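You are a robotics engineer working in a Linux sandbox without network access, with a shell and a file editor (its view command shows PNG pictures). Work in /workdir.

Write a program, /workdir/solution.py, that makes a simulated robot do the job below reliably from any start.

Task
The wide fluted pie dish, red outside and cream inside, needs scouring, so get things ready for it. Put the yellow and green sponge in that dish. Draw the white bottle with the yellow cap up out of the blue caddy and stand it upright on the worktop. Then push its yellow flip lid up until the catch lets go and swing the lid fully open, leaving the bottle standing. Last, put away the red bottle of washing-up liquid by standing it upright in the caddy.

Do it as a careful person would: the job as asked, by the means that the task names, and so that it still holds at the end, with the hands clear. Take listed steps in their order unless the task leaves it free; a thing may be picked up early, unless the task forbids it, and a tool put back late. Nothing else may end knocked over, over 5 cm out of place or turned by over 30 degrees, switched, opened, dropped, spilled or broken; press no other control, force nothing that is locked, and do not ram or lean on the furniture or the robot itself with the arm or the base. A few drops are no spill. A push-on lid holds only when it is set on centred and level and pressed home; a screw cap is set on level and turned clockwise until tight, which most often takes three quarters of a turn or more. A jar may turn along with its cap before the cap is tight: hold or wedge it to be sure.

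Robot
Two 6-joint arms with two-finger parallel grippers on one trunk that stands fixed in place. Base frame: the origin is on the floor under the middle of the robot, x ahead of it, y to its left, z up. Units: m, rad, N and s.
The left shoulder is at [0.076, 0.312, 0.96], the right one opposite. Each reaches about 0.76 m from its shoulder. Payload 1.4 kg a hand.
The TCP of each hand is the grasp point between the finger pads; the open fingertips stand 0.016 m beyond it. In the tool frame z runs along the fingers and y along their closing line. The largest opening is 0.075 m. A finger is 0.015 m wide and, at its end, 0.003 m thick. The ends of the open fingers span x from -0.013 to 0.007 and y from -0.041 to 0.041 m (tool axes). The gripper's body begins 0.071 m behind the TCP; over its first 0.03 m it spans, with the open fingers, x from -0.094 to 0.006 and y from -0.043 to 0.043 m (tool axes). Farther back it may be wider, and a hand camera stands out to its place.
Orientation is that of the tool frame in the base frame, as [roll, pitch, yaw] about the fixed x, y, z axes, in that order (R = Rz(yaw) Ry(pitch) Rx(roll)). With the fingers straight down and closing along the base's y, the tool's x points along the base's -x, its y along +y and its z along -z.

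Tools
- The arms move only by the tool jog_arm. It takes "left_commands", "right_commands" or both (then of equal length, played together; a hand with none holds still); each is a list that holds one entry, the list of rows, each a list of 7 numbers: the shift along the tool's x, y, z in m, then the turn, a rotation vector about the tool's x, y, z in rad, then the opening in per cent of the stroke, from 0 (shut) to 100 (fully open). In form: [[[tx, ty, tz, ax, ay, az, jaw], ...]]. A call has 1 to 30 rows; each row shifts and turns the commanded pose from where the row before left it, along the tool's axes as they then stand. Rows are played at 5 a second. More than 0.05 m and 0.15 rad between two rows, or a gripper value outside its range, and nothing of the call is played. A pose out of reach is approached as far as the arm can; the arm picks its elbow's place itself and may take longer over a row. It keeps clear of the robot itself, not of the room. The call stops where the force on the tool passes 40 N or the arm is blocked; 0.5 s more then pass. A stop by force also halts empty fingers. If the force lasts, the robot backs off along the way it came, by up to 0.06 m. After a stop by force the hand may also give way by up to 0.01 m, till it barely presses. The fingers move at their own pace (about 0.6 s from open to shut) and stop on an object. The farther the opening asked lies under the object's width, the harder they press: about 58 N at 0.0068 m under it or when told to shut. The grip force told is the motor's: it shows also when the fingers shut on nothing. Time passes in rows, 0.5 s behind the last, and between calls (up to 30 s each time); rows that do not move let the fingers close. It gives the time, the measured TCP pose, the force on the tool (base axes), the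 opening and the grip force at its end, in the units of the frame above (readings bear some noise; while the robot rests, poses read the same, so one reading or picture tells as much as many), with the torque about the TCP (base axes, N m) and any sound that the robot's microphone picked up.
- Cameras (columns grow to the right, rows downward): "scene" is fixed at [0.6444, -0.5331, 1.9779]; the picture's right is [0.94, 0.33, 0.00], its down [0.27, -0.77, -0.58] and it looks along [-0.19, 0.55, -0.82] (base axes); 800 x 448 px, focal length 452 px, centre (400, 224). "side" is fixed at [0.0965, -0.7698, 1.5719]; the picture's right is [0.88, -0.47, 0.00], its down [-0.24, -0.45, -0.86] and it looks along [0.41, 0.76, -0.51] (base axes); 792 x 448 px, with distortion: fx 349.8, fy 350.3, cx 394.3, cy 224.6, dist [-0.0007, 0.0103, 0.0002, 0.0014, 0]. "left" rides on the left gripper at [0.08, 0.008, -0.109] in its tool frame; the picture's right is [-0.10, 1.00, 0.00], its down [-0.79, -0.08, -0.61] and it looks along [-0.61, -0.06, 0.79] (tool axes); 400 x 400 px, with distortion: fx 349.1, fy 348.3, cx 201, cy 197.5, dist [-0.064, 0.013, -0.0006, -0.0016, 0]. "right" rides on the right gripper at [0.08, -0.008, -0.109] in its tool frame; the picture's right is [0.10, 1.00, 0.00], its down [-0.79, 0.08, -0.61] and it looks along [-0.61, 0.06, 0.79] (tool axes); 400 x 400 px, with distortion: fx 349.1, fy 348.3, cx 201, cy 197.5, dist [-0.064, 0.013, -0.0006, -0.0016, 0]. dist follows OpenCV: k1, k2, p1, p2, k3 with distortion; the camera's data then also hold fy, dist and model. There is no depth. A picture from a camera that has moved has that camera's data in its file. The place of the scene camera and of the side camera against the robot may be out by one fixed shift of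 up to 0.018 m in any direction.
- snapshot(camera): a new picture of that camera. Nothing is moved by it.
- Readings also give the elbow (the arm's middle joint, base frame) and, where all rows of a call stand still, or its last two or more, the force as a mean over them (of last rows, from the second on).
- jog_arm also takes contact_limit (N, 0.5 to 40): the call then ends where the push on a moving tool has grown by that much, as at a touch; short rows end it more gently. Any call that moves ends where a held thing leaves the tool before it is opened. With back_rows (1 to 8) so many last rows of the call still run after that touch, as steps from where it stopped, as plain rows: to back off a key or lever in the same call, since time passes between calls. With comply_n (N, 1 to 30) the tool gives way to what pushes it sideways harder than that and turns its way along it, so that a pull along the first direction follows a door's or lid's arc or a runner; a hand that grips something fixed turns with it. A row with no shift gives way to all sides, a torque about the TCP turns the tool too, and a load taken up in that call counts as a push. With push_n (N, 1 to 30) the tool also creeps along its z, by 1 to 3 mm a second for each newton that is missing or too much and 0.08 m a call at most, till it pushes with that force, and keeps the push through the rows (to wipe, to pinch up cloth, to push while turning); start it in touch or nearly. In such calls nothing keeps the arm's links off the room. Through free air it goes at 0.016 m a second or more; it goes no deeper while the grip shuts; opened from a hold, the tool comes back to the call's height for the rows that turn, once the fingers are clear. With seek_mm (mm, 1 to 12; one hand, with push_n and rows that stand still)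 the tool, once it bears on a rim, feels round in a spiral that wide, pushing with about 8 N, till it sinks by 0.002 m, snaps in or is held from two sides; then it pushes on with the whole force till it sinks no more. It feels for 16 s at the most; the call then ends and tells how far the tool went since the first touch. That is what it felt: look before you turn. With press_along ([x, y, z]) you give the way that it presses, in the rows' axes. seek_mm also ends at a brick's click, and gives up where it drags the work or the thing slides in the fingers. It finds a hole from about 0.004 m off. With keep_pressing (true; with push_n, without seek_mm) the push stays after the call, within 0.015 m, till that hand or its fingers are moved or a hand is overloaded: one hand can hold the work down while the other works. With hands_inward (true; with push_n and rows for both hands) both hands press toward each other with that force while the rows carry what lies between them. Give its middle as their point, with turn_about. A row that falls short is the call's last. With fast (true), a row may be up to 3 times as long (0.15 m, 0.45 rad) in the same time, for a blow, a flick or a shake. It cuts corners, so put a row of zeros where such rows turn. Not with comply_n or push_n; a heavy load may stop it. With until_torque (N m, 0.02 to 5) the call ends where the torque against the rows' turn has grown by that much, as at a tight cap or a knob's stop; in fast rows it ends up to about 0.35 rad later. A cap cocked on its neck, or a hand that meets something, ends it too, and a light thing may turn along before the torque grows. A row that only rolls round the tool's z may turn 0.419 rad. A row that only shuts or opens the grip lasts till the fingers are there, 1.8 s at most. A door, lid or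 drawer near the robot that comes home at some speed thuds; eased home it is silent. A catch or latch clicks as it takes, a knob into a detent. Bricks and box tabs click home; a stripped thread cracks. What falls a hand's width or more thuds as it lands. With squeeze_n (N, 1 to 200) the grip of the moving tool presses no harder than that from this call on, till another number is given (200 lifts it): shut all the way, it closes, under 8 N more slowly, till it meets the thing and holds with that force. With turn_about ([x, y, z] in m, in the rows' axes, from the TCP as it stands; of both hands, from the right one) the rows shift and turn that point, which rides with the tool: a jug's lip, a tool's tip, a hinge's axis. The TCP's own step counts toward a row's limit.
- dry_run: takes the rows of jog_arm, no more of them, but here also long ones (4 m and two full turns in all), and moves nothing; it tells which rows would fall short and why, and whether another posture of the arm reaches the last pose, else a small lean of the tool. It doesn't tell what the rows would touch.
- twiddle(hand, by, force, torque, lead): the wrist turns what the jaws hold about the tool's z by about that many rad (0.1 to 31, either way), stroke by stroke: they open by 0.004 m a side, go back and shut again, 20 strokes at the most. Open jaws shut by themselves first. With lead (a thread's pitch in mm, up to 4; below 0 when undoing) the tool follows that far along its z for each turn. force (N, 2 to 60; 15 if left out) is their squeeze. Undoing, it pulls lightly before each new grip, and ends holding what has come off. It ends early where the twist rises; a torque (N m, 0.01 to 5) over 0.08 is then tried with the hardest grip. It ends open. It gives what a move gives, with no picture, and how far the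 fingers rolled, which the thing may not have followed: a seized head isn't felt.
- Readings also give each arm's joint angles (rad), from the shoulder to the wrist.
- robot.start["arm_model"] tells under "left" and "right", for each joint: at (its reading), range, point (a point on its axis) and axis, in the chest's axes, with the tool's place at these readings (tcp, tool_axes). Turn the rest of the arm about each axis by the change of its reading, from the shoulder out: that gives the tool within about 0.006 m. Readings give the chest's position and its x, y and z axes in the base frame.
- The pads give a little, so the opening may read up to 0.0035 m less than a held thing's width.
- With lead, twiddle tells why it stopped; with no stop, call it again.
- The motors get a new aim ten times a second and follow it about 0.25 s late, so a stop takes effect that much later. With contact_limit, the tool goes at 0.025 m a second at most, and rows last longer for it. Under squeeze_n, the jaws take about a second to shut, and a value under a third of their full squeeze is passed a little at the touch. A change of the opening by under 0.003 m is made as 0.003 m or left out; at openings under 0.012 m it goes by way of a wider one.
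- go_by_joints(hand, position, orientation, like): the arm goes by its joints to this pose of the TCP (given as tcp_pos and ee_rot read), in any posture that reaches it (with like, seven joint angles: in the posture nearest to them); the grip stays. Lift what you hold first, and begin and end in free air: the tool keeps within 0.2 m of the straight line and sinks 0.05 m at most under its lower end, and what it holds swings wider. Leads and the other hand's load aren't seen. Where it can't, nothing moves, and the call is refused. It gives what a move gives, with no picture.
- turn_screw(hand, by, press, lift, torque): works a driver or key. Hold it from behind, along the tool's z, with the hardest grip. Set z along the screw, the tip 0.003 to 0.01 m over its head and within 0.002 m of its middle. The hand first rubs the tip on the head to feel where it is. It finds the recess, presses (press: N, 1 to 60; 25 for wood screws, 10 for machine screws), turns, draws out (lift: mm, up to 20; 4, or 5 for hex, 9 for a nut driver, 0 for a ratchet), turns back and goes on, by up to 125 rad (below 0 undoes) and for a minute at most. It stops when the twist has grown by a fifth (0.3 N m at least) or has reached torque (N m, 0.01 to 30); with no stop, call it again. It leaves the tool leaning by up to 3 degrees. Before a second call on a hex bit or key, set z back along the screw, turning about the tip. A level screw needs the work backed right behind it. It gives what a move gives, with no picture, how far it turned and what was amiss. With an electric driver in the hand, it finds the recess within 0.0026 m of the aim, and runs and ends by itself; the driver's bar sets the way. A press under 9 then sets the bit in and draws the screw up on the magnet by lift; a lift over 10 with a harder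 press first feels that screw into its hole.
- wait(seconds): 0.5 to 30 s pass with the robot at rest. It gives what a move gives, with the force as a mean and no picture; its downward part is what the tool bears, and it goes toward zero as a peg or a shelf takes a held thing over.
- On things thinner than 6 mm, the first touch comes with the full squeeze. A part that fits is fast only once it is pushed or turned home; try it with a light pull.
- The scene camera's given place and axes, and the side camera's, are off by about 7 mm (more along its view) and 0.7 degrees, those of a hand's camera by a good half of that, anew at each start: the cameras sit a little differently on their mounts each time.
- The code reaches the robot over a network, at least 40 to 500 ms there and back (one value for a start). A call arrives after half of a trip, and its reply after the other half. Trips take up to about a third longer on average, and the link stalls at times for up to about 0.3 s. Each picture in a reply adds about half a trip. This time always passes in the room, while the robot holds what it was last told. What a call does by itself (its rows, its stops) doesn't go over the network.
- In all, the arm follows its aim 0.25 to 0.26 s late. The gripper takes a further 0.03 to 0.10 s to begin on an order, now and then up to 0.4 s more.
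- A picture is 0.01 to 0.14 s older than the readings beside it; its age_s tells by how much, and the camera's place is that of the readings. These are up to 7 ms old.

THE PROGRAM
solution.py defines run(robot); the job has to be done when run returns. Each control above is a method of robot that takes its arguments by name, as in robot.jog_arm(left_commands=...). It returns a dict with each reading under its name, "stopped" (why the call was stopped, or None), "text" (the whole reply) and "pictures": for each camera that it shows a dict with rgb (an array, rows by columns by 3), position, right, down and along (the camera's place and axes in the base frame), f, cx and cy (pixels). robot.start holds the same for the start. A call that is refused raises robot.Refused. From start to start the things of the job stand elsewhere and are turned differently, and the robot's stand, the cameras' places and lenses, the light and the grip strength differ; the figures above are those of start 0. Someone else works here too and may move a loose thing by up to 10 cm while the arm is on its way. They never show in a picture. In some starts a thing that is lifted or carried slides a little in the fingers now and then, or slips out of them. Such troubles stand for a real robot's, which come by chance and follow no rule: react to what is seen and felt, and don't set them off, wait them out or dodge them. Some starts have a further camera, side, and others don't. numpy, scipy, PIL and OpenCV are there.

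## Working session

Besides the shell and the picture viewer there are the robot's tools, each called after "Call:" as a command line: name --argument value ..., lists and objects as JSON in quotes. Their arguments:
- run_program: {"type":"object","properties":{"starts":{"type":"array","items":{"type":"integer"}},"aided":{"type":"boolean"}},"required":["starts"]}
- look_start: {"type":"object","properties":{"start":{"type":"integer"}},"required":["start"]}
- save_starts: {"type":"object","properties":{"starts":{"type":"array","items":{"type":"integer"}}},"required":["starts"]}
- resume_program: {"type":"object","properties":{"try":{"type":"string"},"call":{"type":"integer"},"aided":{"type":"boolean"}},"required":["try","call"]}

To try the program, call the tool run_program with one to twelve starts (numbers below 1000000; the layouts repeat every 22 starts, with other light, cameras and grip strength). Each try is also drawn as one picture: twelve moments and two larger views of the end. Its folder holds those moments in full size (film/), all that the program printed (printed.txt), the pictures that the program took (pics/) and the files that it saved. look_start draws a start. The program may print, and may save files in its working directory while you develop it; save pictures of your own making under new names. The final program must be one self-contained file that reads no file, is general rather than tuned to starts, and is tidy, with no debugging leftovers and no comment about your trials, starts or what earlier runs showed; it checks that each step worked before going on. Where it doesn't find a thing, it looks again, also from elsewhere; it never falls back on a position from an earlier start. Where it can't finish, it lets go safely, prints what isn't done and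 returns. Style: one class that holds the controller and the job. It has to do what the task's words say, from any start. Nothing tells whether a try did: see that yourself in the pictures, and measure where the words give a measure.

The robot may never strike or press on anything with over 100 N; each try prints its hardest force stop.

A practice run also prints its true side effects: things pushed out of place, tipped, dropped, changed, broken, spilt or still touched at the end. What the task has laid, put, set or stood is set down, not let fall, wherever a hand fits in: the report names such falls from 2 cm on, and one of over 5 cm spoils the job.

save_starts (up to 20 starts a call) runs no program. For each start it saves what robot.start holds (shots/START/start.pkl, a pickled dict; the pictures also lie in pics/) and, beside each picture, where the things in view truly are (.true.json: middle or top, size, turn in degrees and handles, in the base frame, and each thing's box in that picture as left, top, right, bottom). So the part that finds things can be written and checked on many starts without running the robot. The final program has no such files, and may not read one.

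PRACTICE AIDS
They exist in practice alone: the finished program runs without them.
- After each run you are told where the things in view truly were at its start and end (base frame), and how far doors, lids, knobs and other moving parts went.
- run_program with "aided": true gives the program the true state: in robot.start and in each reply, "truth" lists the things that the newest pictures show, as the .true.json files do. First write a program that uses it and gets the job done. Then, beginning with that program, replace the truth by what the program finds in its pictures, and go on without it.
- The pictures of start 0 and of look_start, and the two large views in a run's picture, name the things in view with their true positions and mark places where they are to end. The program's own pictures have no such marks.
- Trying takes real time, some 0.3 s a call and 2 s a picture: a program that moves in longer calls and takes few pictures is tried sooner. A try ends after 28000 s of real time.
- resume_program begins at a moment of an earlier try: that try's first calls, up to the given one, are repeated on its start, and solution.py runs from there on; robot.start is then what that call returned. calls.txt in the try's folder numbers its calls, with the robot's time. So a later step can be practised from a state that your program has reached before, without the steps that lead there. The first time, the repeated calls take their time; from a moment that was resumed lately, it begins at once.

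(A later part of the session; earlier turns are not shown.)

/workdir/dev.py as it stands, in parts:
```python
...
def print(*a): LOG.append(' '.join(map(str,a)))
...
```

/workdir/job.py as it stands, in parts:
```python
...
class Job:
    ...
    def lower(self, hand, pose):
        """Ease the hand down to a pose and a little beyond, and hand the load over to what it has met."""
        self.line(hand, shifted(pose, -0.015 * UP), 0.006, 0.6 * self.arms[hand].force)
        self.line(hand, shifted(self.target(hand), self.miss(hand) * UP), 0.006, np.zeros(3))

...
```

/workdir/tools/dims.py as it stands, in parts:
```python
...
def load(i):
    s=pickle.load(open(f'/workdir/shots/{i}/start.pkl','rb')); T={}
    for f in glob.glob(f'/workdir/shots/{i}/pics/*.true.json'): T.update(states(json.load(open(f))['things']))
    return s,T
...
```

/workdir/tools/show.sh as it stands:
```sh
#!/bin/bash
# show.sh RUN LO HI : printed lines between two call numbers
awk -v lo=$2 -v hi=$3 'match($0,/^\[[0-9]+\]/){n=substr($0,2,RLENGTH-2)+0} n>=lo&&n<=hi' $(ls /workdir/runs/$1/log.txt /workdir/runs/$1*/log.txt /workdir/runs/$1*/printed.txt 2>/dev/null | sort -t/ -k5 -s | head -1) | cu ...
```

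View /workdir/view/p.png

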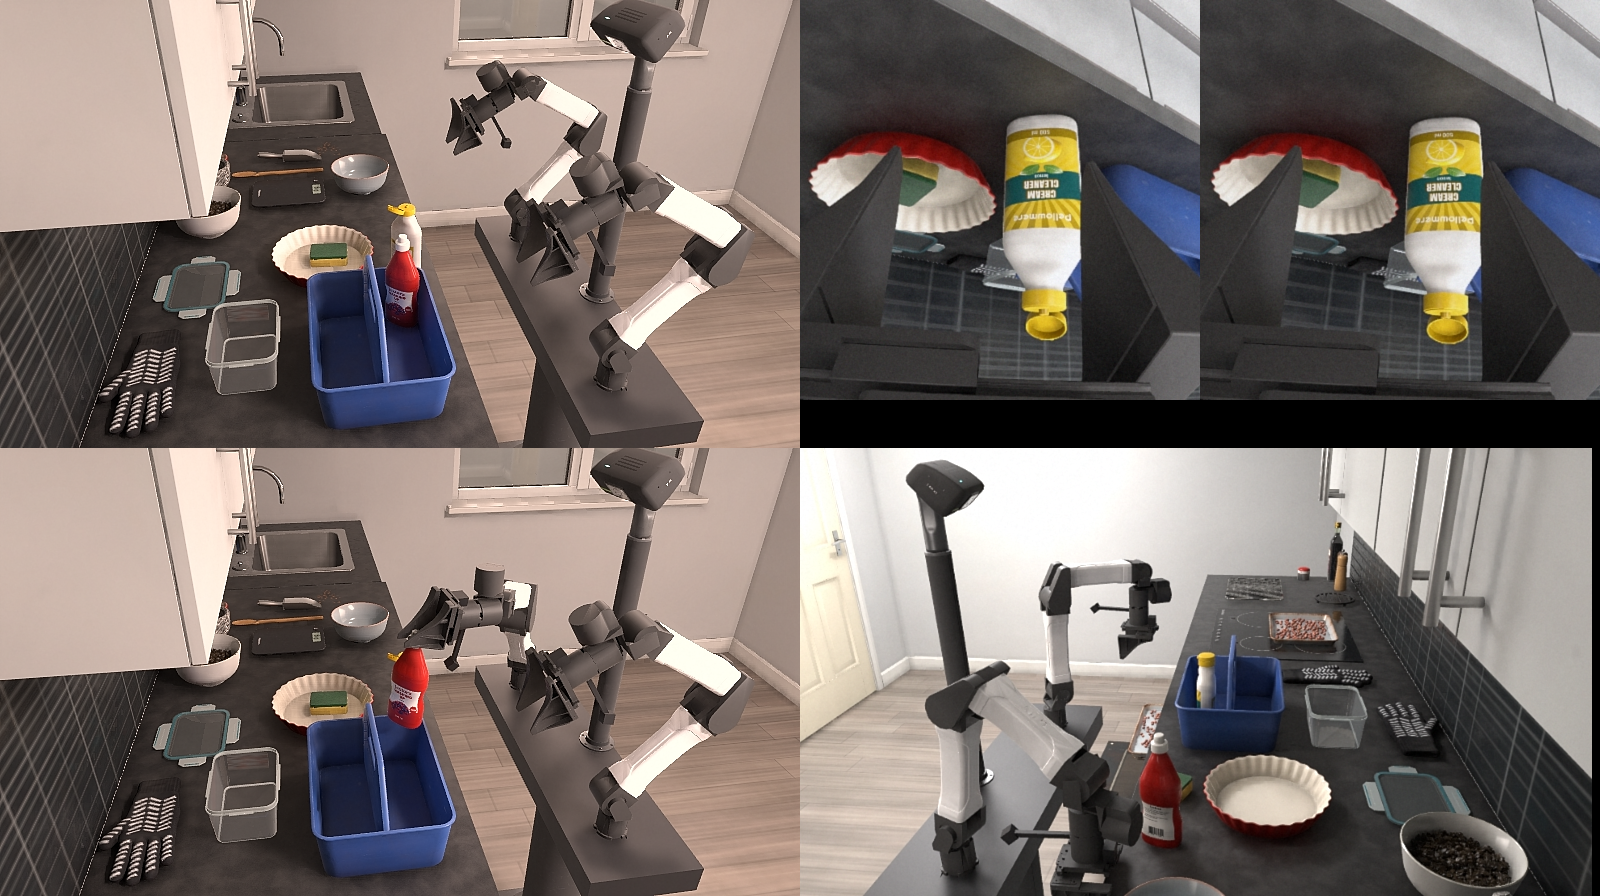

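```bash
cd /workdir && grep -B7 -A14 "Trouble" runs/033_start19/log.txt | cut -c1-230
```

```text
[33] 82.5 R set_down>let_go>park>travel>swing p=(279,-299,1183) hp=-0,29 e=(-1,1,3) 0.8d aim=(-1,-3,-5) w=0.0 gap=75.1
[34] survey True unsure [] w(0.481,0.200,0.927,-90)(2,50) r(0.623,0.056,0.923,-95)(7,36) c(0.536,0.279,0.923,-90)(-1,39) d(0.645,-0.231,0.923,-90)(1,16) s(0.452,0.003,0.923,-84)(-1,30)
      TRUE d(0.644,-0.247,0.923,0) c(0.537,0.240,0.923,-90) w(0.479,0.150,0.927,-90) r(0.616,0.020,0.923,-97) s(0.453,-0.027,0.923,96) tilts [] lid -0.0
Next: put the sponge in the dish
  plan (('sponge', 'right', 'dish'),) [ 1.472  0.896 -0.118  0.018  0.002 -0.012  0.073  0.005  0.17 ] margin 25 cost 0.95
[35] 93.5 R pick_up>close_in>travel>swing p=(473,-51,1024) hp=87,50 e=(1,-0,3) 0.5d aim=(1,3,-3) w=0.0 gap=75.1
[36] sight R sponge (0.450,-0.017,0.924,-84) reach 0.06 lean [1.3 0.4] sup 0.96  offset (-2,-21,1) vs true (-3,10,1) -0
Trouble: the sponge is not as it was expected
[38] 97.3 R jaws (0.075,) gap=75.1 force=0.1 e=(0,-1,0)
[39] 101.7 R recover>let_go>park>travel>swing p=(278,-302,1180) hp=-1,30 e=(-2,-2,-0) 0.8d aim=(1,-1,-0) w=0.0 gap=75.1
[41] 104.0 L jaws (0.075,) gap=75.1 force=0.1 e=(0,0,-1)
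[42] 105.4 L recover>let_go>park>travel>swing p=(283,299,1176) hp=0,31 e=(3,-1,-4) 0.9d aim=(1,0,-2) w=0.0 gap=75.1
[43] survey False unsure [] w(0.481,0.200,0.927,-90)(2,50) r(0.623,0.056,0.923,-95)(7,36) c(0.536,0.279,0.923,-90)(-1,39) d(0.645,-0.231,0.923,-90)(1,16) s(0.452,0.003,0.923,-84)(-1,30)
      TRUE d(0.644,-0.247,0.923,0) c(0.537,0.240,0.923,-90) w(0.479,0.150,0.927,-90) r(0.616,0.020,0.923,-97) s(0.453,-0.027,0.923,96) tilts [] lid -0.0
Next: put the sponge in the dish
  plan (('sponge', 'right', 'dish'),) [ 0.84   0.964 -0.105  0.018  0.001 -0.013  0.06   0.     0.046] margin 27 cost 0.81
[44] 112.4 R pick_up>close_in>travel>swing p=(447,-89,1025) hp=87,55 e=(-2,1,1) 0.5d aim=(1,3,-2) w=0.0 gap=75.1
[45] sight R sponge (0.451,-0.017,0.924,-84) reach 0.06 lean [1.2 0.5] sup 0.95  offset (-1,-20,1) vs true (-2,10,1) -1
[46] 115.5 R pick_up>close_in>line p=(451,-58,980) hp=89,54 e=(-1,2,-3) 0.7d aim=(0,1,-7) w=0.0 gap=75.1
[47] sight R sponge (0.451,-0.018,0.924,-84) reach 0.025 lean [1.4 0.6] sup 0.96  offset (-1,-22,1) vs true (-2,9,1) -1
[48] 118.0 R pick_up>close_in>line p=(453,-36,946) hp=89,55 e=(1,-0,0) 0.5d aim=(-2,2,-9) w=0.0 gap=75.1
[49] 121.5 R jaws (0, 10) gap=47.7 force=5.9 e=(1,1,-1)
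--
[92] 195.5 L set_down>let_go>park>travel>swing p=(282,301,1183) hp=0,28 e=(2,1,3) 1.6d aim=(-4,0,-1) w=0.0 gap=75.1
[93] survey True unsure [] w(0.432,-0.204,0.923,-107)(1,25) r(0.623,0.056,0.923,-95)(7,36) c(0.537,0.279,0.923,-89)(0,39) d(0.659,-0.227,0.923,-90)(15,20) s(0.631,-0.230,0.931,-177)(6,24)
      TRUE d(0.644,-0.247,0.923,0) c(0.537,0.240,0.923,-90) w(0.431,-0.229,0.923,-107) r(0.616,0.020,0.923,-97) s(0.625,-0.254,0.930,-177) tilts [] lid -0.0
Next: open the flip lid
  choice [0.13 0.08 0.25] margin 30
[94] 203.8 L open_lid>close_in>travel>swing p=(460,-127,1075) hp=-106,5 e=(-1,-1,5) 0.9d aim=(2,-0,-7) w=0.0 gap=75.1
[95] sight L white bottle (0.424,-0.221,0.930,-106) reach 0.06 lean [-0.8  2.2] sup 0.78  offset (-7,-17,7) vs true (-7,8,7) 1
Trouble: the white bottle is not as it was expected
[97] 207.2 R jaws (0.075,) gap=74.9 force=0.1 e=(0,0,0)
[99] 209.6 L jaws (0.075,) gap=75.1 force=0.2 e=(-1,-0,1)
  [100] MOVED carry caddy (2,18,0) 0
[100] 212.2 L recover>let_go>line p=(483,-44,1083) hp=-107,4 e=(-3,-3,1) 0.8d aim=(6,6,-4) w=0.0 gap=75.1
  [101] MOVED carry caddy (-4,11,0) 0
[102] 223.7 L recover>let_go>park>travel>swing p=(281,303,1173) hp=1,32 e=(1,3,-7) 1.6d aim=(-0,0,-4) w=0.0 gap=75.1
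[103] survey True unsure [] w(0.432,-0.204,0.923,-106)(1,25) r(0.623,0.056,0.923,-95)(7,36) c(0.535,0.308,0.923,-90)(0,39) d(0.659,-0.227,0.923,-90)(15,20) s(0.631,-0.230,0.931,-177)(6,24)
      TRUE d(0.644,-0.247,0.923,0) c(0.535,0.269,0.923,-91) w(0.431,-0.229,0.923,-107) r(0.616,0.020,0.923,-97) s(0.625,-0.254,0.930,-177) tilts [] lid -0.0
Next: open the flip lid
  choice [0.13  0.049 0.248] margin 27
[104] 230.6 L open_lid>close_in>travel>swing p=(461,-92,1062) hp=-106,3 e=(1,0,-5) 0.5d aim=(1,0,-1) w=0.0 gap=75.1
[105] sight L white bottle (0.425,-0.218,0.929,-106) reach 0.06 lean [-0.3  2. ] sup 0.76  offset (-7,-14,6) vs true (-6,11,6) 1
[106] 233.2 L open_lid>close_in>line p=(448,-140,1068) hp=-106,3 e=(0,-2,5) 1.0d aim=(-0,-3,-4) w=0.0 gap=75.1
[107] sight L white bottle (0.422,-0.223,0.929,-104) reach 0.025 lean [-2.5  2.4] sup 0.77  offset (-10,-19,6) vs true (-9,6,6) 3
```

```bash
cd /workdir && tools/show.sh 033_start18 48 108 220 | grep -v "recover>\|jaws (0.075"; grep -B8 -A3 "stopped 59" runs/033_start14/log.txt | cut -c1-200
```

```text
[48] 107.8 R set_down>let_go>park>travel>swing p=(277,-301,1181) hp=-0,29 e=(-3,-1,1) 0.7d aim=(-1,-0,-4) w=0.0 gap=75.0
[49] survey True unsure [] w(0.534,0.231,0.927,-90)(-7,27) r(0.571,0.030,0.923,-142)(-6,16) c(0.594,0.318,0.923,-90)(-6,24) d(0.674,-0.196,0.923,-90)(-8,9) s(0.659,-0.193,0.931,-174)(-4,14)
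      TRUE d(0.682,-0.205,0.923,90) c(0.600,0.294,0.923,-90) w(0.541,0.204,0.927,-90) r(0.577,0.014,0.923,-140) s(0.663,-0.207,0.930,-175) tilts [] lid -0.0
Next: stand the white bottle on the worktop
  plan (('white bottle', 'left', 'worktop'),) [-0.21   0.235  0.     0.     0.44  -0.096  0.     0.    -0.029] margin 31 cost 0.33
[50] 113.5 L pick_up>close_in>travel>swing p=(449,232,1143) hp=-12,14 e=(1,-3,-2) 0.5d aim=(1,-2,-4) w=0.0 gap=75.0
[51] sight L white bottle (0.543,0.202,0.927,-91) reach 0.06 lean [0.1 0.7] sup 0.92  offset (9,-28,-0) vs true (2,-2,-0) -1
[52] 115.9 L pick_up>close_in>line p=(500,212,1133) hp=-12,13 e=(-0,0,0) 0.2d aim=(2,-2,3) w=0.0 gap=75.0
[53] sight L white bottle (0.543,0.203,0.926,-90) reach 0.025 lean [-0.2  0.5] sup 0.88  offset (10,-27,-1) vs true (2,-1,-1) -0
[54] 118.2 L pick_up>close_in>line p=(541,204,1122) hp=-12,14 e=(-2,0,-0) 0.2d aim=(5,0,3) w=0.0 gap=75.0
[55] 119.8 L jaws (0, 200) gap=39.1 force=50.8 e=(-1,1,2)
[56] 120.7 L pick_up>line p=(544,203,1161) hp=-12,11 e=(1,-0,14) 2.8d aim=(3,-2,55) w=6.5 gap=40.9
  !!stopped 57 stopped (left hand): the held thing left the tool; the commanded pose is now the measured one
[58] 122.2 L pick_up>line p=(549,202,1196) hp=-12,5 e=(-0,0,0) 0.0d aim=(0,-0,-0) w=4.8 gap=0.0
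Trouble: the left arm stopped: stopped (left hand): the held thing left the tool; the commanded pose is now the measured one
[66] survey True unsure [] w(0.534,0.227,0.927,-90)(-8,23) r(0.571,0.030,0.923,-142)(-6,16) c(0.594,0.318,0.923,-90)(-6,24) d(0.674,-0.196,0.923,-90)(-8,9) s(0.659,-0.193,0.931,-174)(-4,14)
      TRUE d(0.682,-0.205,0.923,90) c(0.600,0.294,0.923,-90) w(0.542,0.204,0.927,-91) r(0.577,0.014,0.923,-140) s(0.663,-0.207,0.930,-175) tilts [] lid -0.0
Next: stand the white bottle on the worktop
  plan (('white bottle', 'left', 'worktop'),) [-0.23   0.199  0.     0.     0.44  -0.095  0.     0.    -0.044] margin 30 cost 0.34
[67] 139.3 L pick_up>close_in>travel>swing p=(453,223,1140) hp=-13,12 e=(-0,2,-1) 0.6d aim=(2,-4,-4) w=0.0 gap=74.5
[68] sight L white bottle (0.543,0.203,0.926,-92) reach 0.06 lean [-0.1  0.9] sup 0.90  offset (9,-24,-1) vs true (1,-1,-1) -1
[69] 141.6 L pick_up>close_in>line p=(501,212,1129) hp=-13,11 e=(0,-1,-2) 0.1d aim=(3,-3,5) w=0.0 gap=74.5
[70] sight L white bottle (0.544,0.203,0.926,-92) reach 0.025 lean [-0.3  0.5] sup 0.88  offset (10,-23,-1) vs true (2,-1,-1) -1
[71] 143.9 L pick_up>close_in>line p=(544,203,1122) hp=-13,11 e=(-0,-0,0) 0.5d aim=(4,-2,4) w=0.0 gap=74.5
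[72] 145.5 L jaws (0, 200) gap=38.9 force=50.7 e=(1,-0,2)
  !!stopped 73 stopped (left hand): the held thing left the tool; the commanded pose is now the measured one
[74] 147.6 L pick_up>line p=(549,201,1198) hp=-13,3 e=(0,0,0) 0.1d aim=(0,-0,-0) w=6.5 gap=0.0
Trouble: the left arm stopped: stopped (left hand): the held thing left the tool; the commanded pose is now the measured one
[82] survey True unsure [] w(0.526,0.226,0.927,-92)(-9,22) r(0.571,0.030,0.923,-142)(-6,16) c(0.594,0.318,0.923,-90)(-6,24) d(0.674,-0.196,0.923,-90)(-8,9) s(0.659,-0.193,0.931,-174)(-4,14)
      TRUE d(0.682,-0.205,0.923,90) c(0.600,0.294,0.923,-90) w(0.535,0.204,0.927,-91) r(0.577,0.014,0.923,-140) s(0.663,-0.207,0.930,-175) tilts [] lid -0.0
Next: stand the white bottle on the worktop
  plan (('white bottle', 'left', 'worktop'),) [-0.298  0.216  0.     0.     0.44  -0.094  0.     0.    -0.067] margin 33 cost 0.29
[83] 164.8 L pick_up>close_in>travel>swing p=(448,228,1140) hp=-17,13 e=(1,-2,-2) 0.4d aim=(1,-2,-3) w=0.0 gap=75.0
[84] sight L white bottle (0.536,0.203,0.926,-93) reach 0.06 lean [0.2 0.7] sup 0.90  offset (10,-24,-1) vs true (1,-1,-1) -2
[85] 167.0 L pick_up>close_in>line p=(493,214,1128) hp=-18,13 e=(-1,-2,-4) 1.1d aim=(3,-2,4) w=0.0 gap=75.0
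[86] sight L white bottle (0.537,0.203,0.926,-92) reach 0.025 lean [-0.2  0.3] sup 0.85  offset (10,-23,-1) vs true (2,-1,-1) -1
[87] 169.3 L pick_up>close_in>line p=(536,204,1121) hp=-18,12 e=(-1,1,-0) 0.6d aim=(4,-4,2) w=0.0 gap=75.0
[88] 170.9 L jaws (0, 200) gap=39.2 force=51.5 e=(-1,-0,-0)
  !!stopped 89 stopped (left hand): the held thing left the tool; the commanded pose is now the measured one
[90] 173.1 L pick_up>line p=(543,202,1192) hp=-17,4 e=(0,0,-0) 0.0d aim=(-0,-0,0) w=6.5 gap=0.0
Trouble: the left arm stopped: stopped (left hand): the held thing left the tool; the commanded pose is now the measured one
[98] survey True unsure [] w(0.529,0.226,0.927,-93)(-9,22) r(0.571,0.030,0.923,-142)(-6,16) c(0.594,0.318,0.923,-90)(-6,24) d(0.674,-0.196,0.923,-90)(-8,9) s(0.659,-0.193,0.931,-174)(-4,14)
      TRUE d(0.682,-0.205,0.923,90) c(0.600,0.294,0.923,-90) w(0.538,0.204,0.927,-95) r(0.577,0.014,0.923,-140) s(0.663,-0.207,0.930,-175) tilts [] lid -0.0
Next: stand the white bottle on the worktop
  plan (('white bottle', 'left', 'worktop'),) [-0.281  0.208  0.     0.     0.44  -0.096  0.     0.    -0.053] margin 33 cost 0.31
[99] 190.2 L pick_up>close_in>travel>swing p=(450,228,1138) hp=-16,13 e=(-1,-1,-3) 0.6d aim=(2,-3,-3) w=0.0 gap=74.7
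[100] sight L white bottle (0.538,0.202,0.926,-95) reach 0.06 lean [0.1 0.8] sup 0.95  offset (9,-23,-1) vs true (0,-2,-1) 0
[101] 192.2 L pick_up>close_in>line p=(498,217,1130) hp=-15,12 e=(2,2,-1) 0.7d aim=(2,-3,4) w=0.0 gap=74.7
[102] sight L white bottle (0.539,0.203,0.926,-95) reach 0.025 lean [-0.2  0.6] sup 0.86  offset (10,-23,-1) vs true (1,-1,-1) 0
[103] 194.9 L pick_up>close_in>line p=(539,203,1121) hp=-16,12 e=(-1,0,-0) 0.3d aim=(3,-2,3) w=0.0 gap=74.7
[104] 196.6 L jaws (0, 200) gap=39.0 force=51.0 e=(-1,-0,-0)
[105] 197.4 L pick_up>line p=(538,202,1147) hp=-17,12 e=(-1,-1,0) 0.4d aim=(5,-3,69) w=6.5 gap=39.0
[107] 199.4 L pick_up>line p=(540,203,1272) hp=-16,12 e=(0,0,0) 0.3d aim=(-4,-0,64) w=6.3 gap=39.0
[108] survey False unsure ['white bottle'] w(0.530,0.226,0.927,-94)(-8,22) r(0.571,0.030,0.923,-142)(-6,16) c(0.594,0.318,0.923,-90)(-6,24) d(0.674,-0.196,0.923,-90)(-8,9) s(0.659,-0.193,0.931,-174)(-4,14)
      TRUE d(0.682,-0.205,0.923,90) c(0.600,0.294,0.923,-90) w(0.538,0.204,1.075,-95) r(0.577,0.014,0.923,-140) s(0.663,-0.207,0.930,-175) tilts [] lid 0.2
  replan (('white bottle', 'left', 'worktop'),) [-1.327  0.145  0.     0.     0.44  -0.094  0.     0.    -0.029] margin 33 cost 0.25
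Next: stand the white bottle on the worktop
  plan (('white bottle', 'left', 'worktop'),) [-0.495  0.121  0.     0.     0.44  -0.157  0.     0.    -0.104] margin 18 cost 0.60
[53] 126.3 L pick_up>close_in>travel>swing p=(459,130,1132) hp=-28,7 e=(-2,-0,-2) 0.6d aim=(1,-1,-4) w=0.0 gap=74.9
[54] sight L white bottle (0.540,0.094,0.931,-91) reach 0.06 lean [ 2.5 -0.7] sup 0.86  offset (-2,-6,4) vs true (-1,-1,4) -1
[55] 129.0 L pick_up>close_in>line p=(503,118,1130) hp=-27,7 e=(1,3,-2) 0.9d aim=(3,-0,3) w=0.0 gap=74.9
[56] sight L white bottle (0.541,0.096,0.929,-90) reach 0.025 lean [ 2.7 -0.8] sup 0.85  offset (-1,-4,2) vs true (0,1,2) 0
[57] 131.6 L pick_up>close_in>line p=(543,100,1126) hp=-28,7 e=(1,5,1) 0.6d aim=(2,-3,2) w=0.0 gap=74.9
[58] 133.3 L jaws (0, 200) gap=39.2 force=53.6 e=(1,2,1)
  !!stopped 59 stopped (left hand): the held thing left the tool; the commanded pose is now the measured one
[60] 135.8 L pick_up>line p=(546,99,1210) hp=-27,-3 e=(0,0,0) 0.1d aim=(0,-0,-0) w=6.5 gap=0.0
Trouble: the left arm stopped: stopped (left hand): the held thing left the tool; the commanded pose is now the measured one
[62] 138.1 R jaws (0.075,) gap=74.9 force=0.0 e=(0,0,0)
```

```bash
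cd /workdir && cat > tools/raw.py <<'E'
import pickle,sys,glob,numpy as np
run,lo,hi,h=sys.argv[1],int(sys.argv[2]),int(sys.argv[3]),sys.argv[4]; names=sys.argv[5:]
for n,r in pickle.load(open(glob.glob(f'/workdir/runs/{run}*')[0]+'/log.pkl','rb')):
    if lo<=n<=hi and h+'_tcp_pos' in r:
        t=r.get('truth'); t=(t['things'] if isinstance(t,dict) else t) or []
        print(n,r['time'],r[h+'_tcp_pos'],r[h+'_ft_force'],r[h+'_finger_gap'],r[h+'_grasp_force'],*[(x['name'][:6],x['centre'],x.get('tilt'),x.get('now')) for x in t if any(k in x['name'] for k in names)],[l for l in r['text'].split('\n') if 'sound' in l.lower() or 'heard' in l.lower()])
E
for a in "55 59" "72 75" "88 91" "104 107"; do python3 tools/raw.py 033_start18 $a left cream; echo; done; python3 tools/raw.py 033_start14 58 61 left cream; grep -l "left the tool" runs/*/printed.txt runs/*/log.txt; grep -h -B3 "stopped.*left the tool" runs/0[012]*/printed.txt | cut -c1-200
```

```text
55 119.8 [0.5421, 0.2039, 1.1235] [-2.1, -0.3, -0.4] 0.0391 50.8 ('cream ', [0.541, 0.203, 1.03], 0, None) ('cream ', [0.541, 0.203, 1.137], None, -0.0) []
56 120.7 [0.5444, 0.2029, 1.161] [-0.7, 0.6, -4.4] 0.0409 0.1 ('cream ', [0.543, 0.204, 1.031], 0, None) ('cream ', [0.543, 0.203, 1.139], None, -0.0) []
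57 121.4 [0.5491, 0.2023, 1.1955] [-0.1, -0.3, 0.4] 0.0 31.0 ('cream ', [0.542, 0.204, 1.03], 0, None) ('cream ', [0.541, 0.204, 1.137], None, -0.0) []
58 122.2 [0.5491, 0.2024, 1.1956] [0.7, 0.2, 0.2] 0.0 30.6 ('cream ', [0.542, 0.204, 1.03], 0, None) ('cream ', [0.542, 0.204, 1.137], None, -0.0) []
59 123.0 [0.5491, 0.2024, 1.1956] [0.4, 0.0, 0.1] 0.0 31.0 ('cream ', [0.542, 0.204, 1.03], 0, None) ('cream ', [0.542, 0.204, 1.137], None, -0.0) []

72 145.5 [0.5455, 0.2029, 1.1243] [-3.2, 2.1, -0.2] 0.0389 50.7 ('cream ', [0.542, 0.204, 1.03], 0, None) ('cream ', [0.542, 0.204, 1.137], None, -0.0) []
73 146.8 [0.5486, 0.2008, 1.1975] [-0.1, 0.7, 0.1] 0.0 38.3 ('cream ', [0.534, 0.204, 1.03], 1, None) ('cream ', [0.532, 0.204, 1.138], None, -0.0) []
74 147.6 [0.5486, 0.2012, 1.1976] [0.5, -0.3, -0.8] 0.0 37.4 ('cream ', [0.535, 0.204, 1.03], 0, None) ('cream ', [0.535, 0.204, 1.137], None, -0.0) []
75 148.3 [0.5486, 0.2011, 1.1976] [0.7, -0.1, 0.0] 0.0 37.1 ('cream ', [0.535, 0.204, 1.03], 0, None) ('cream ', [0.535, 0.204, 1.137], None, -0.0) []

88 170.9 [0.5364, 0.2032, 1.1214] [-3.5, 0.9, -1.0] 0.0392 51.5 ('cream ', [0.535, 0.204, 1.03], 0, None) ('cream ', [0.535, 0.204, 1.137], None, 0.0) []
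89 172.3 [0.5433, 0.2018, 1.1926] [-0.2, 0.3, 0.7] 0.0 30.7 ('cream ', [0.538, 0.204, 1.03], 0, None) ('cream ', [0.538, 0.204, 1.137], None, -0.0) []
90 173.1 [0.5434, 0.2021, 1.1925] [-0.4, 0.3, 0.1] 0.0 30.5 ('cream ', [0.538, 0.204, 1.03], 0, None) ('cream ', [0.538, 0.204, 1.137], None, -0.0) []
91 173.9 [0.5434, 0.2021, 1.1925] [1.2, 0.5, -0.7] 0.0 30.6 ('cream ', [0.538, 0.204, 1.03], 0, None) ('cream ', [0.538, 0.204, 1.137], None, -0.0) []

104 196.6 [0.5391, 0.2027, 1.1214] [-3.5, 1.6, 0.5] 0.039 51.0 ('cream ', [0.538, 0.204, 1.03], 0, None) ('cream ', [0.538, 0.203, 1.137], None, -0.0) []
105 197.4 [0.5385, 0.2016, 1.147] [-7.2, 1.1, -11.9] 0.039 51.2 ('cream ', [0.537, 0.202, 1.053], 0, None) ('cream ', [0.537, 0.202, 1.161], None, 0.0) []
106 198.5 [0.5395, 0.2029, 1.2298] [-4.3, 0.8, -10.4] 0.039 50.7 ('cream ', [0.538, 0.204, 1.136], 0, None) ('cream ', [0.538, 0.203, 1.244], None, 0.1) []
107 199.4 [0.54, 0.203, 1.2718] [-6.6, 1.8, -13.9] 0.039 51.3 ('cream ', [0.538, 0.204, 1.178], 0, None) ('cream ', [0.538, 0.203, 1.286], None, 0.2) []

58 133.3 [0.5433, 0.0978, 1.1263] [-3.8, 1.6, -0.2] 0.0392 53.6 ('cream ', [0.543, 0.096, 1.03], 1, None) ('cream ', [0.543, 0.097, 1.138], None, -0.0) []
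59 134.9 [0.5458, 0.099, 1.21] [-1.3, -0.4, -0.7] 0.0 34.1 ('cream ', [0.547, 0.098, 1.03], 0, None) ('cream ', [0.547, 0.098, 1.137], None, -0.0) []
60 135.8 [0.5458, 0.0992, 1.2102] [-0.5, -1.2, -0.2] 0.0 34.5 ('cream ', [0.547, 0.098, 1.03], 0, None) ('cream ', [0.547, 0.098, 1.137], None, -0.0) []
61 136.8 [0.5458, 0.0992, 1.2102] [-0.4, -0.4, 0.4] 0.0 34.6 ('cream ', [0.547, 0.098, 1.03], 0, None) ('cream ', [0.547, 0.098, 1.137], None, -0.0) []
runs/008_start5/printed.txt
runs/009_start5/printed.txt
runs/021_start14/printed.txt
runs/022_start6/printed.txt
runs/033_start14/printed.txt
runs/033_start18/printed.txt
runs/033_start14/log.txt
runs/033_start18/log.txt
  !!stopped stopped in row 6 (left hand): the held thing left the tool; the commanded pose is now the measured one
--
  !!stopped stopped in row 7 (left hand): the held thing left the tool; the commanded pose is now the measured one
--
[16] 53.1 R pick_up>close_in>line p=(404,-291,1112) hp=-12,8 e=(-2,-1,0) 0.1d aim=(3,1,6) w=0.0 gap=74.9
[17] 54.9 R jaws (0, 200) gap=29.7 force=53.9 e=(-1,-0,1)
[18] 57.0 R pick_up>line p=(404,-287,1133) hp=-11,9 e=(-2,3,-4) 0.8d aim=(4,1,50) w=0.0 gap=29.7
  !!stopped 19 stopped in row 4 (right hand): the held thing left the tool; the commanded pose is now the measured one
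[20] 59.6 R pick_up>line p=(407,-289,1194) hp=-11,1 e=(0,0,-0) 0.1d aim=(0,-0,0) w=5.6 gap=0.0
Trouble: the right arm stopped: stopped in row 4 (right hand): the held thing left the tool; the commanded pose is now the measured one
--
[69] sight L white bottle (0.541,0.096,0.929,-90) reach 0.025 lean [ 2.9 -0.4] sup 0.85  offset (1,-7,2) vs true (-0,1,2) -0
[70] 173.5 L pick_up>close_in>line p=(542,96,1126) hp=-28,7 e=(0,1,1) 0.3d aim=(-0,-6,-2) w=0.0 gap=74.9
[71] 175.0 L jaws (0, 200) gap=38.8 force=54.7 e=(2,0,3)
  !!stopped 72 stopped in row 7 (left hand): the held thing left the tool; the commanded pose is now the measured one
[73] 178.0 L pick_up>line p=(537,98,1228) hp=-28,-6 e=(0,0,0) 0.0d aim=(-0,-1,0) w=0.0 gap=0.0
Trouble: the left arm stopped: stopped in row 7 (left hand): the held thing left the tool; the commanded pose is now the measured one
--
[133] 319.5 L pick_up>close_in>line p=(557,-111,1127) hp=-53,14 e=(0,-1,1) 0.8d aim=(0,-0,-4) w=0.0 gap=74.9
[134] 321.3 L jaws (0, 200) gap=29.7 force=53.8 e=(1,-1,1)
[135] 323.4 L pick_up>line p=(558,-112,1147) hp=-52,14 e=(1,-2,-3) 0.3d aim=(-1,-0,62) w=0.0 gap=29.7
  !!stopped 136 stopped in row 4 (left hand): the held thing left the tool; the commanded pose is now the measured one
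[137] 326.5 L pick_up>line p=(555,-108,1234) hp=-52,4 e=(0,0,-0) 0.0d aim=(-0,-0,0) w=4.8 gap=0.0
Trouble: the left arm stopped: stopped in row 4 (left hand): the held thing left the tool; the commanded pose is now the measured one
--
[41] sight L white bottle (0.548,0.104,0.914,-93) reach 0.025 lean [0.4 1.7] sup 0.86  offset (11,7,-13) vs true (7,1,-13) -3
[42] 90.6 L pick_up>close_in>line p=(548,104,1113) hp=-28,14 e=(0,1,3) 0.3d aim=(3,-1,1) w=0.0 gap=75.0
[43] 92.3 L jaws (0, 200) gap=39.0 force=60.5 e=(0,1,3)
  !!stopped 44 stopped in row 7 (left hand): the held thing left the tool; the commanded pose is now the measured one
[45] 96.0 L pick_up>line p=(555,103,1195) hp=-28,4 e=(-0,-0,-0) 0.0d aim=(0,0,0) w=0.0 gap=0.0
Trouble: the left arm stopped: stopped in row 7 (left hand): the held thing left the tool; the commanded pose is now the measured one
```

```bash
cd /workdir && cat > tools/nudges.py <<'E'
import pickle,sys,glob,numpy as np
for f in sorted(glob.glob(f'/workdir/runs/{sys.argv[1] if len(sys.argv)>1 else ""}*/log.pkl')):
    last={}; prev=None; R={}
    for n,r in pickle.load(open(f,'rb')):
        t=r.get('truth'); t=(t['things'] if isinstance(t,dict) else t) or []
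        prev=dict(R); R.update(r)
        for x in t:
            if 'centre' not in x or 'lid' in x['name']: continue
            o=last.get(x['name']); last[x['name']]=x
            if o:
                d=np.subtract(x['centre'],o['centre'])
                near=min(np.linalg.norm(np.subtract(q[h+'_tcp_pos'],c['centre'])[:2]) for h in('left','right') for q,c in((R,x),(prev,o)))
                if np.linalg.norm(d)>0.008 and near>0.05: print(f.split('/')[3],n,R['time'],x['name'],(d*1e3).round(),f'near {near:.2f}',x.get('tilt'))
E
python3 tools/nudges.py
```

```text
Traceback (most recent call last):
  File "/workdir/tools/nudges.py", line 4, in <module>
    for n,r in pickle.load(open(f,'rb')):
        ^^^
ValueError: too many values to unpack (expected 2)
```

```bash
cd /workdir && sed -i "s/    for n,r in pickle.load(open(f,'rb')):/    for n,r in [e for e in pickle.load(open(f,'rb')) if len(e)==2]:/" tools/nudges.py && python3 tools/nudges.py 2>&1 | tail -30
```

```text
021_start14 136 325.6 cream cleaner [-24.  -3.   0.] near 0.13 0
033_start19 100 212.2 carry caddy [ 2. 18.  0.] near 0.31 0
033_start19 101 220.1 carry caddy [-4. 11.  0.] near 0.31 0
```

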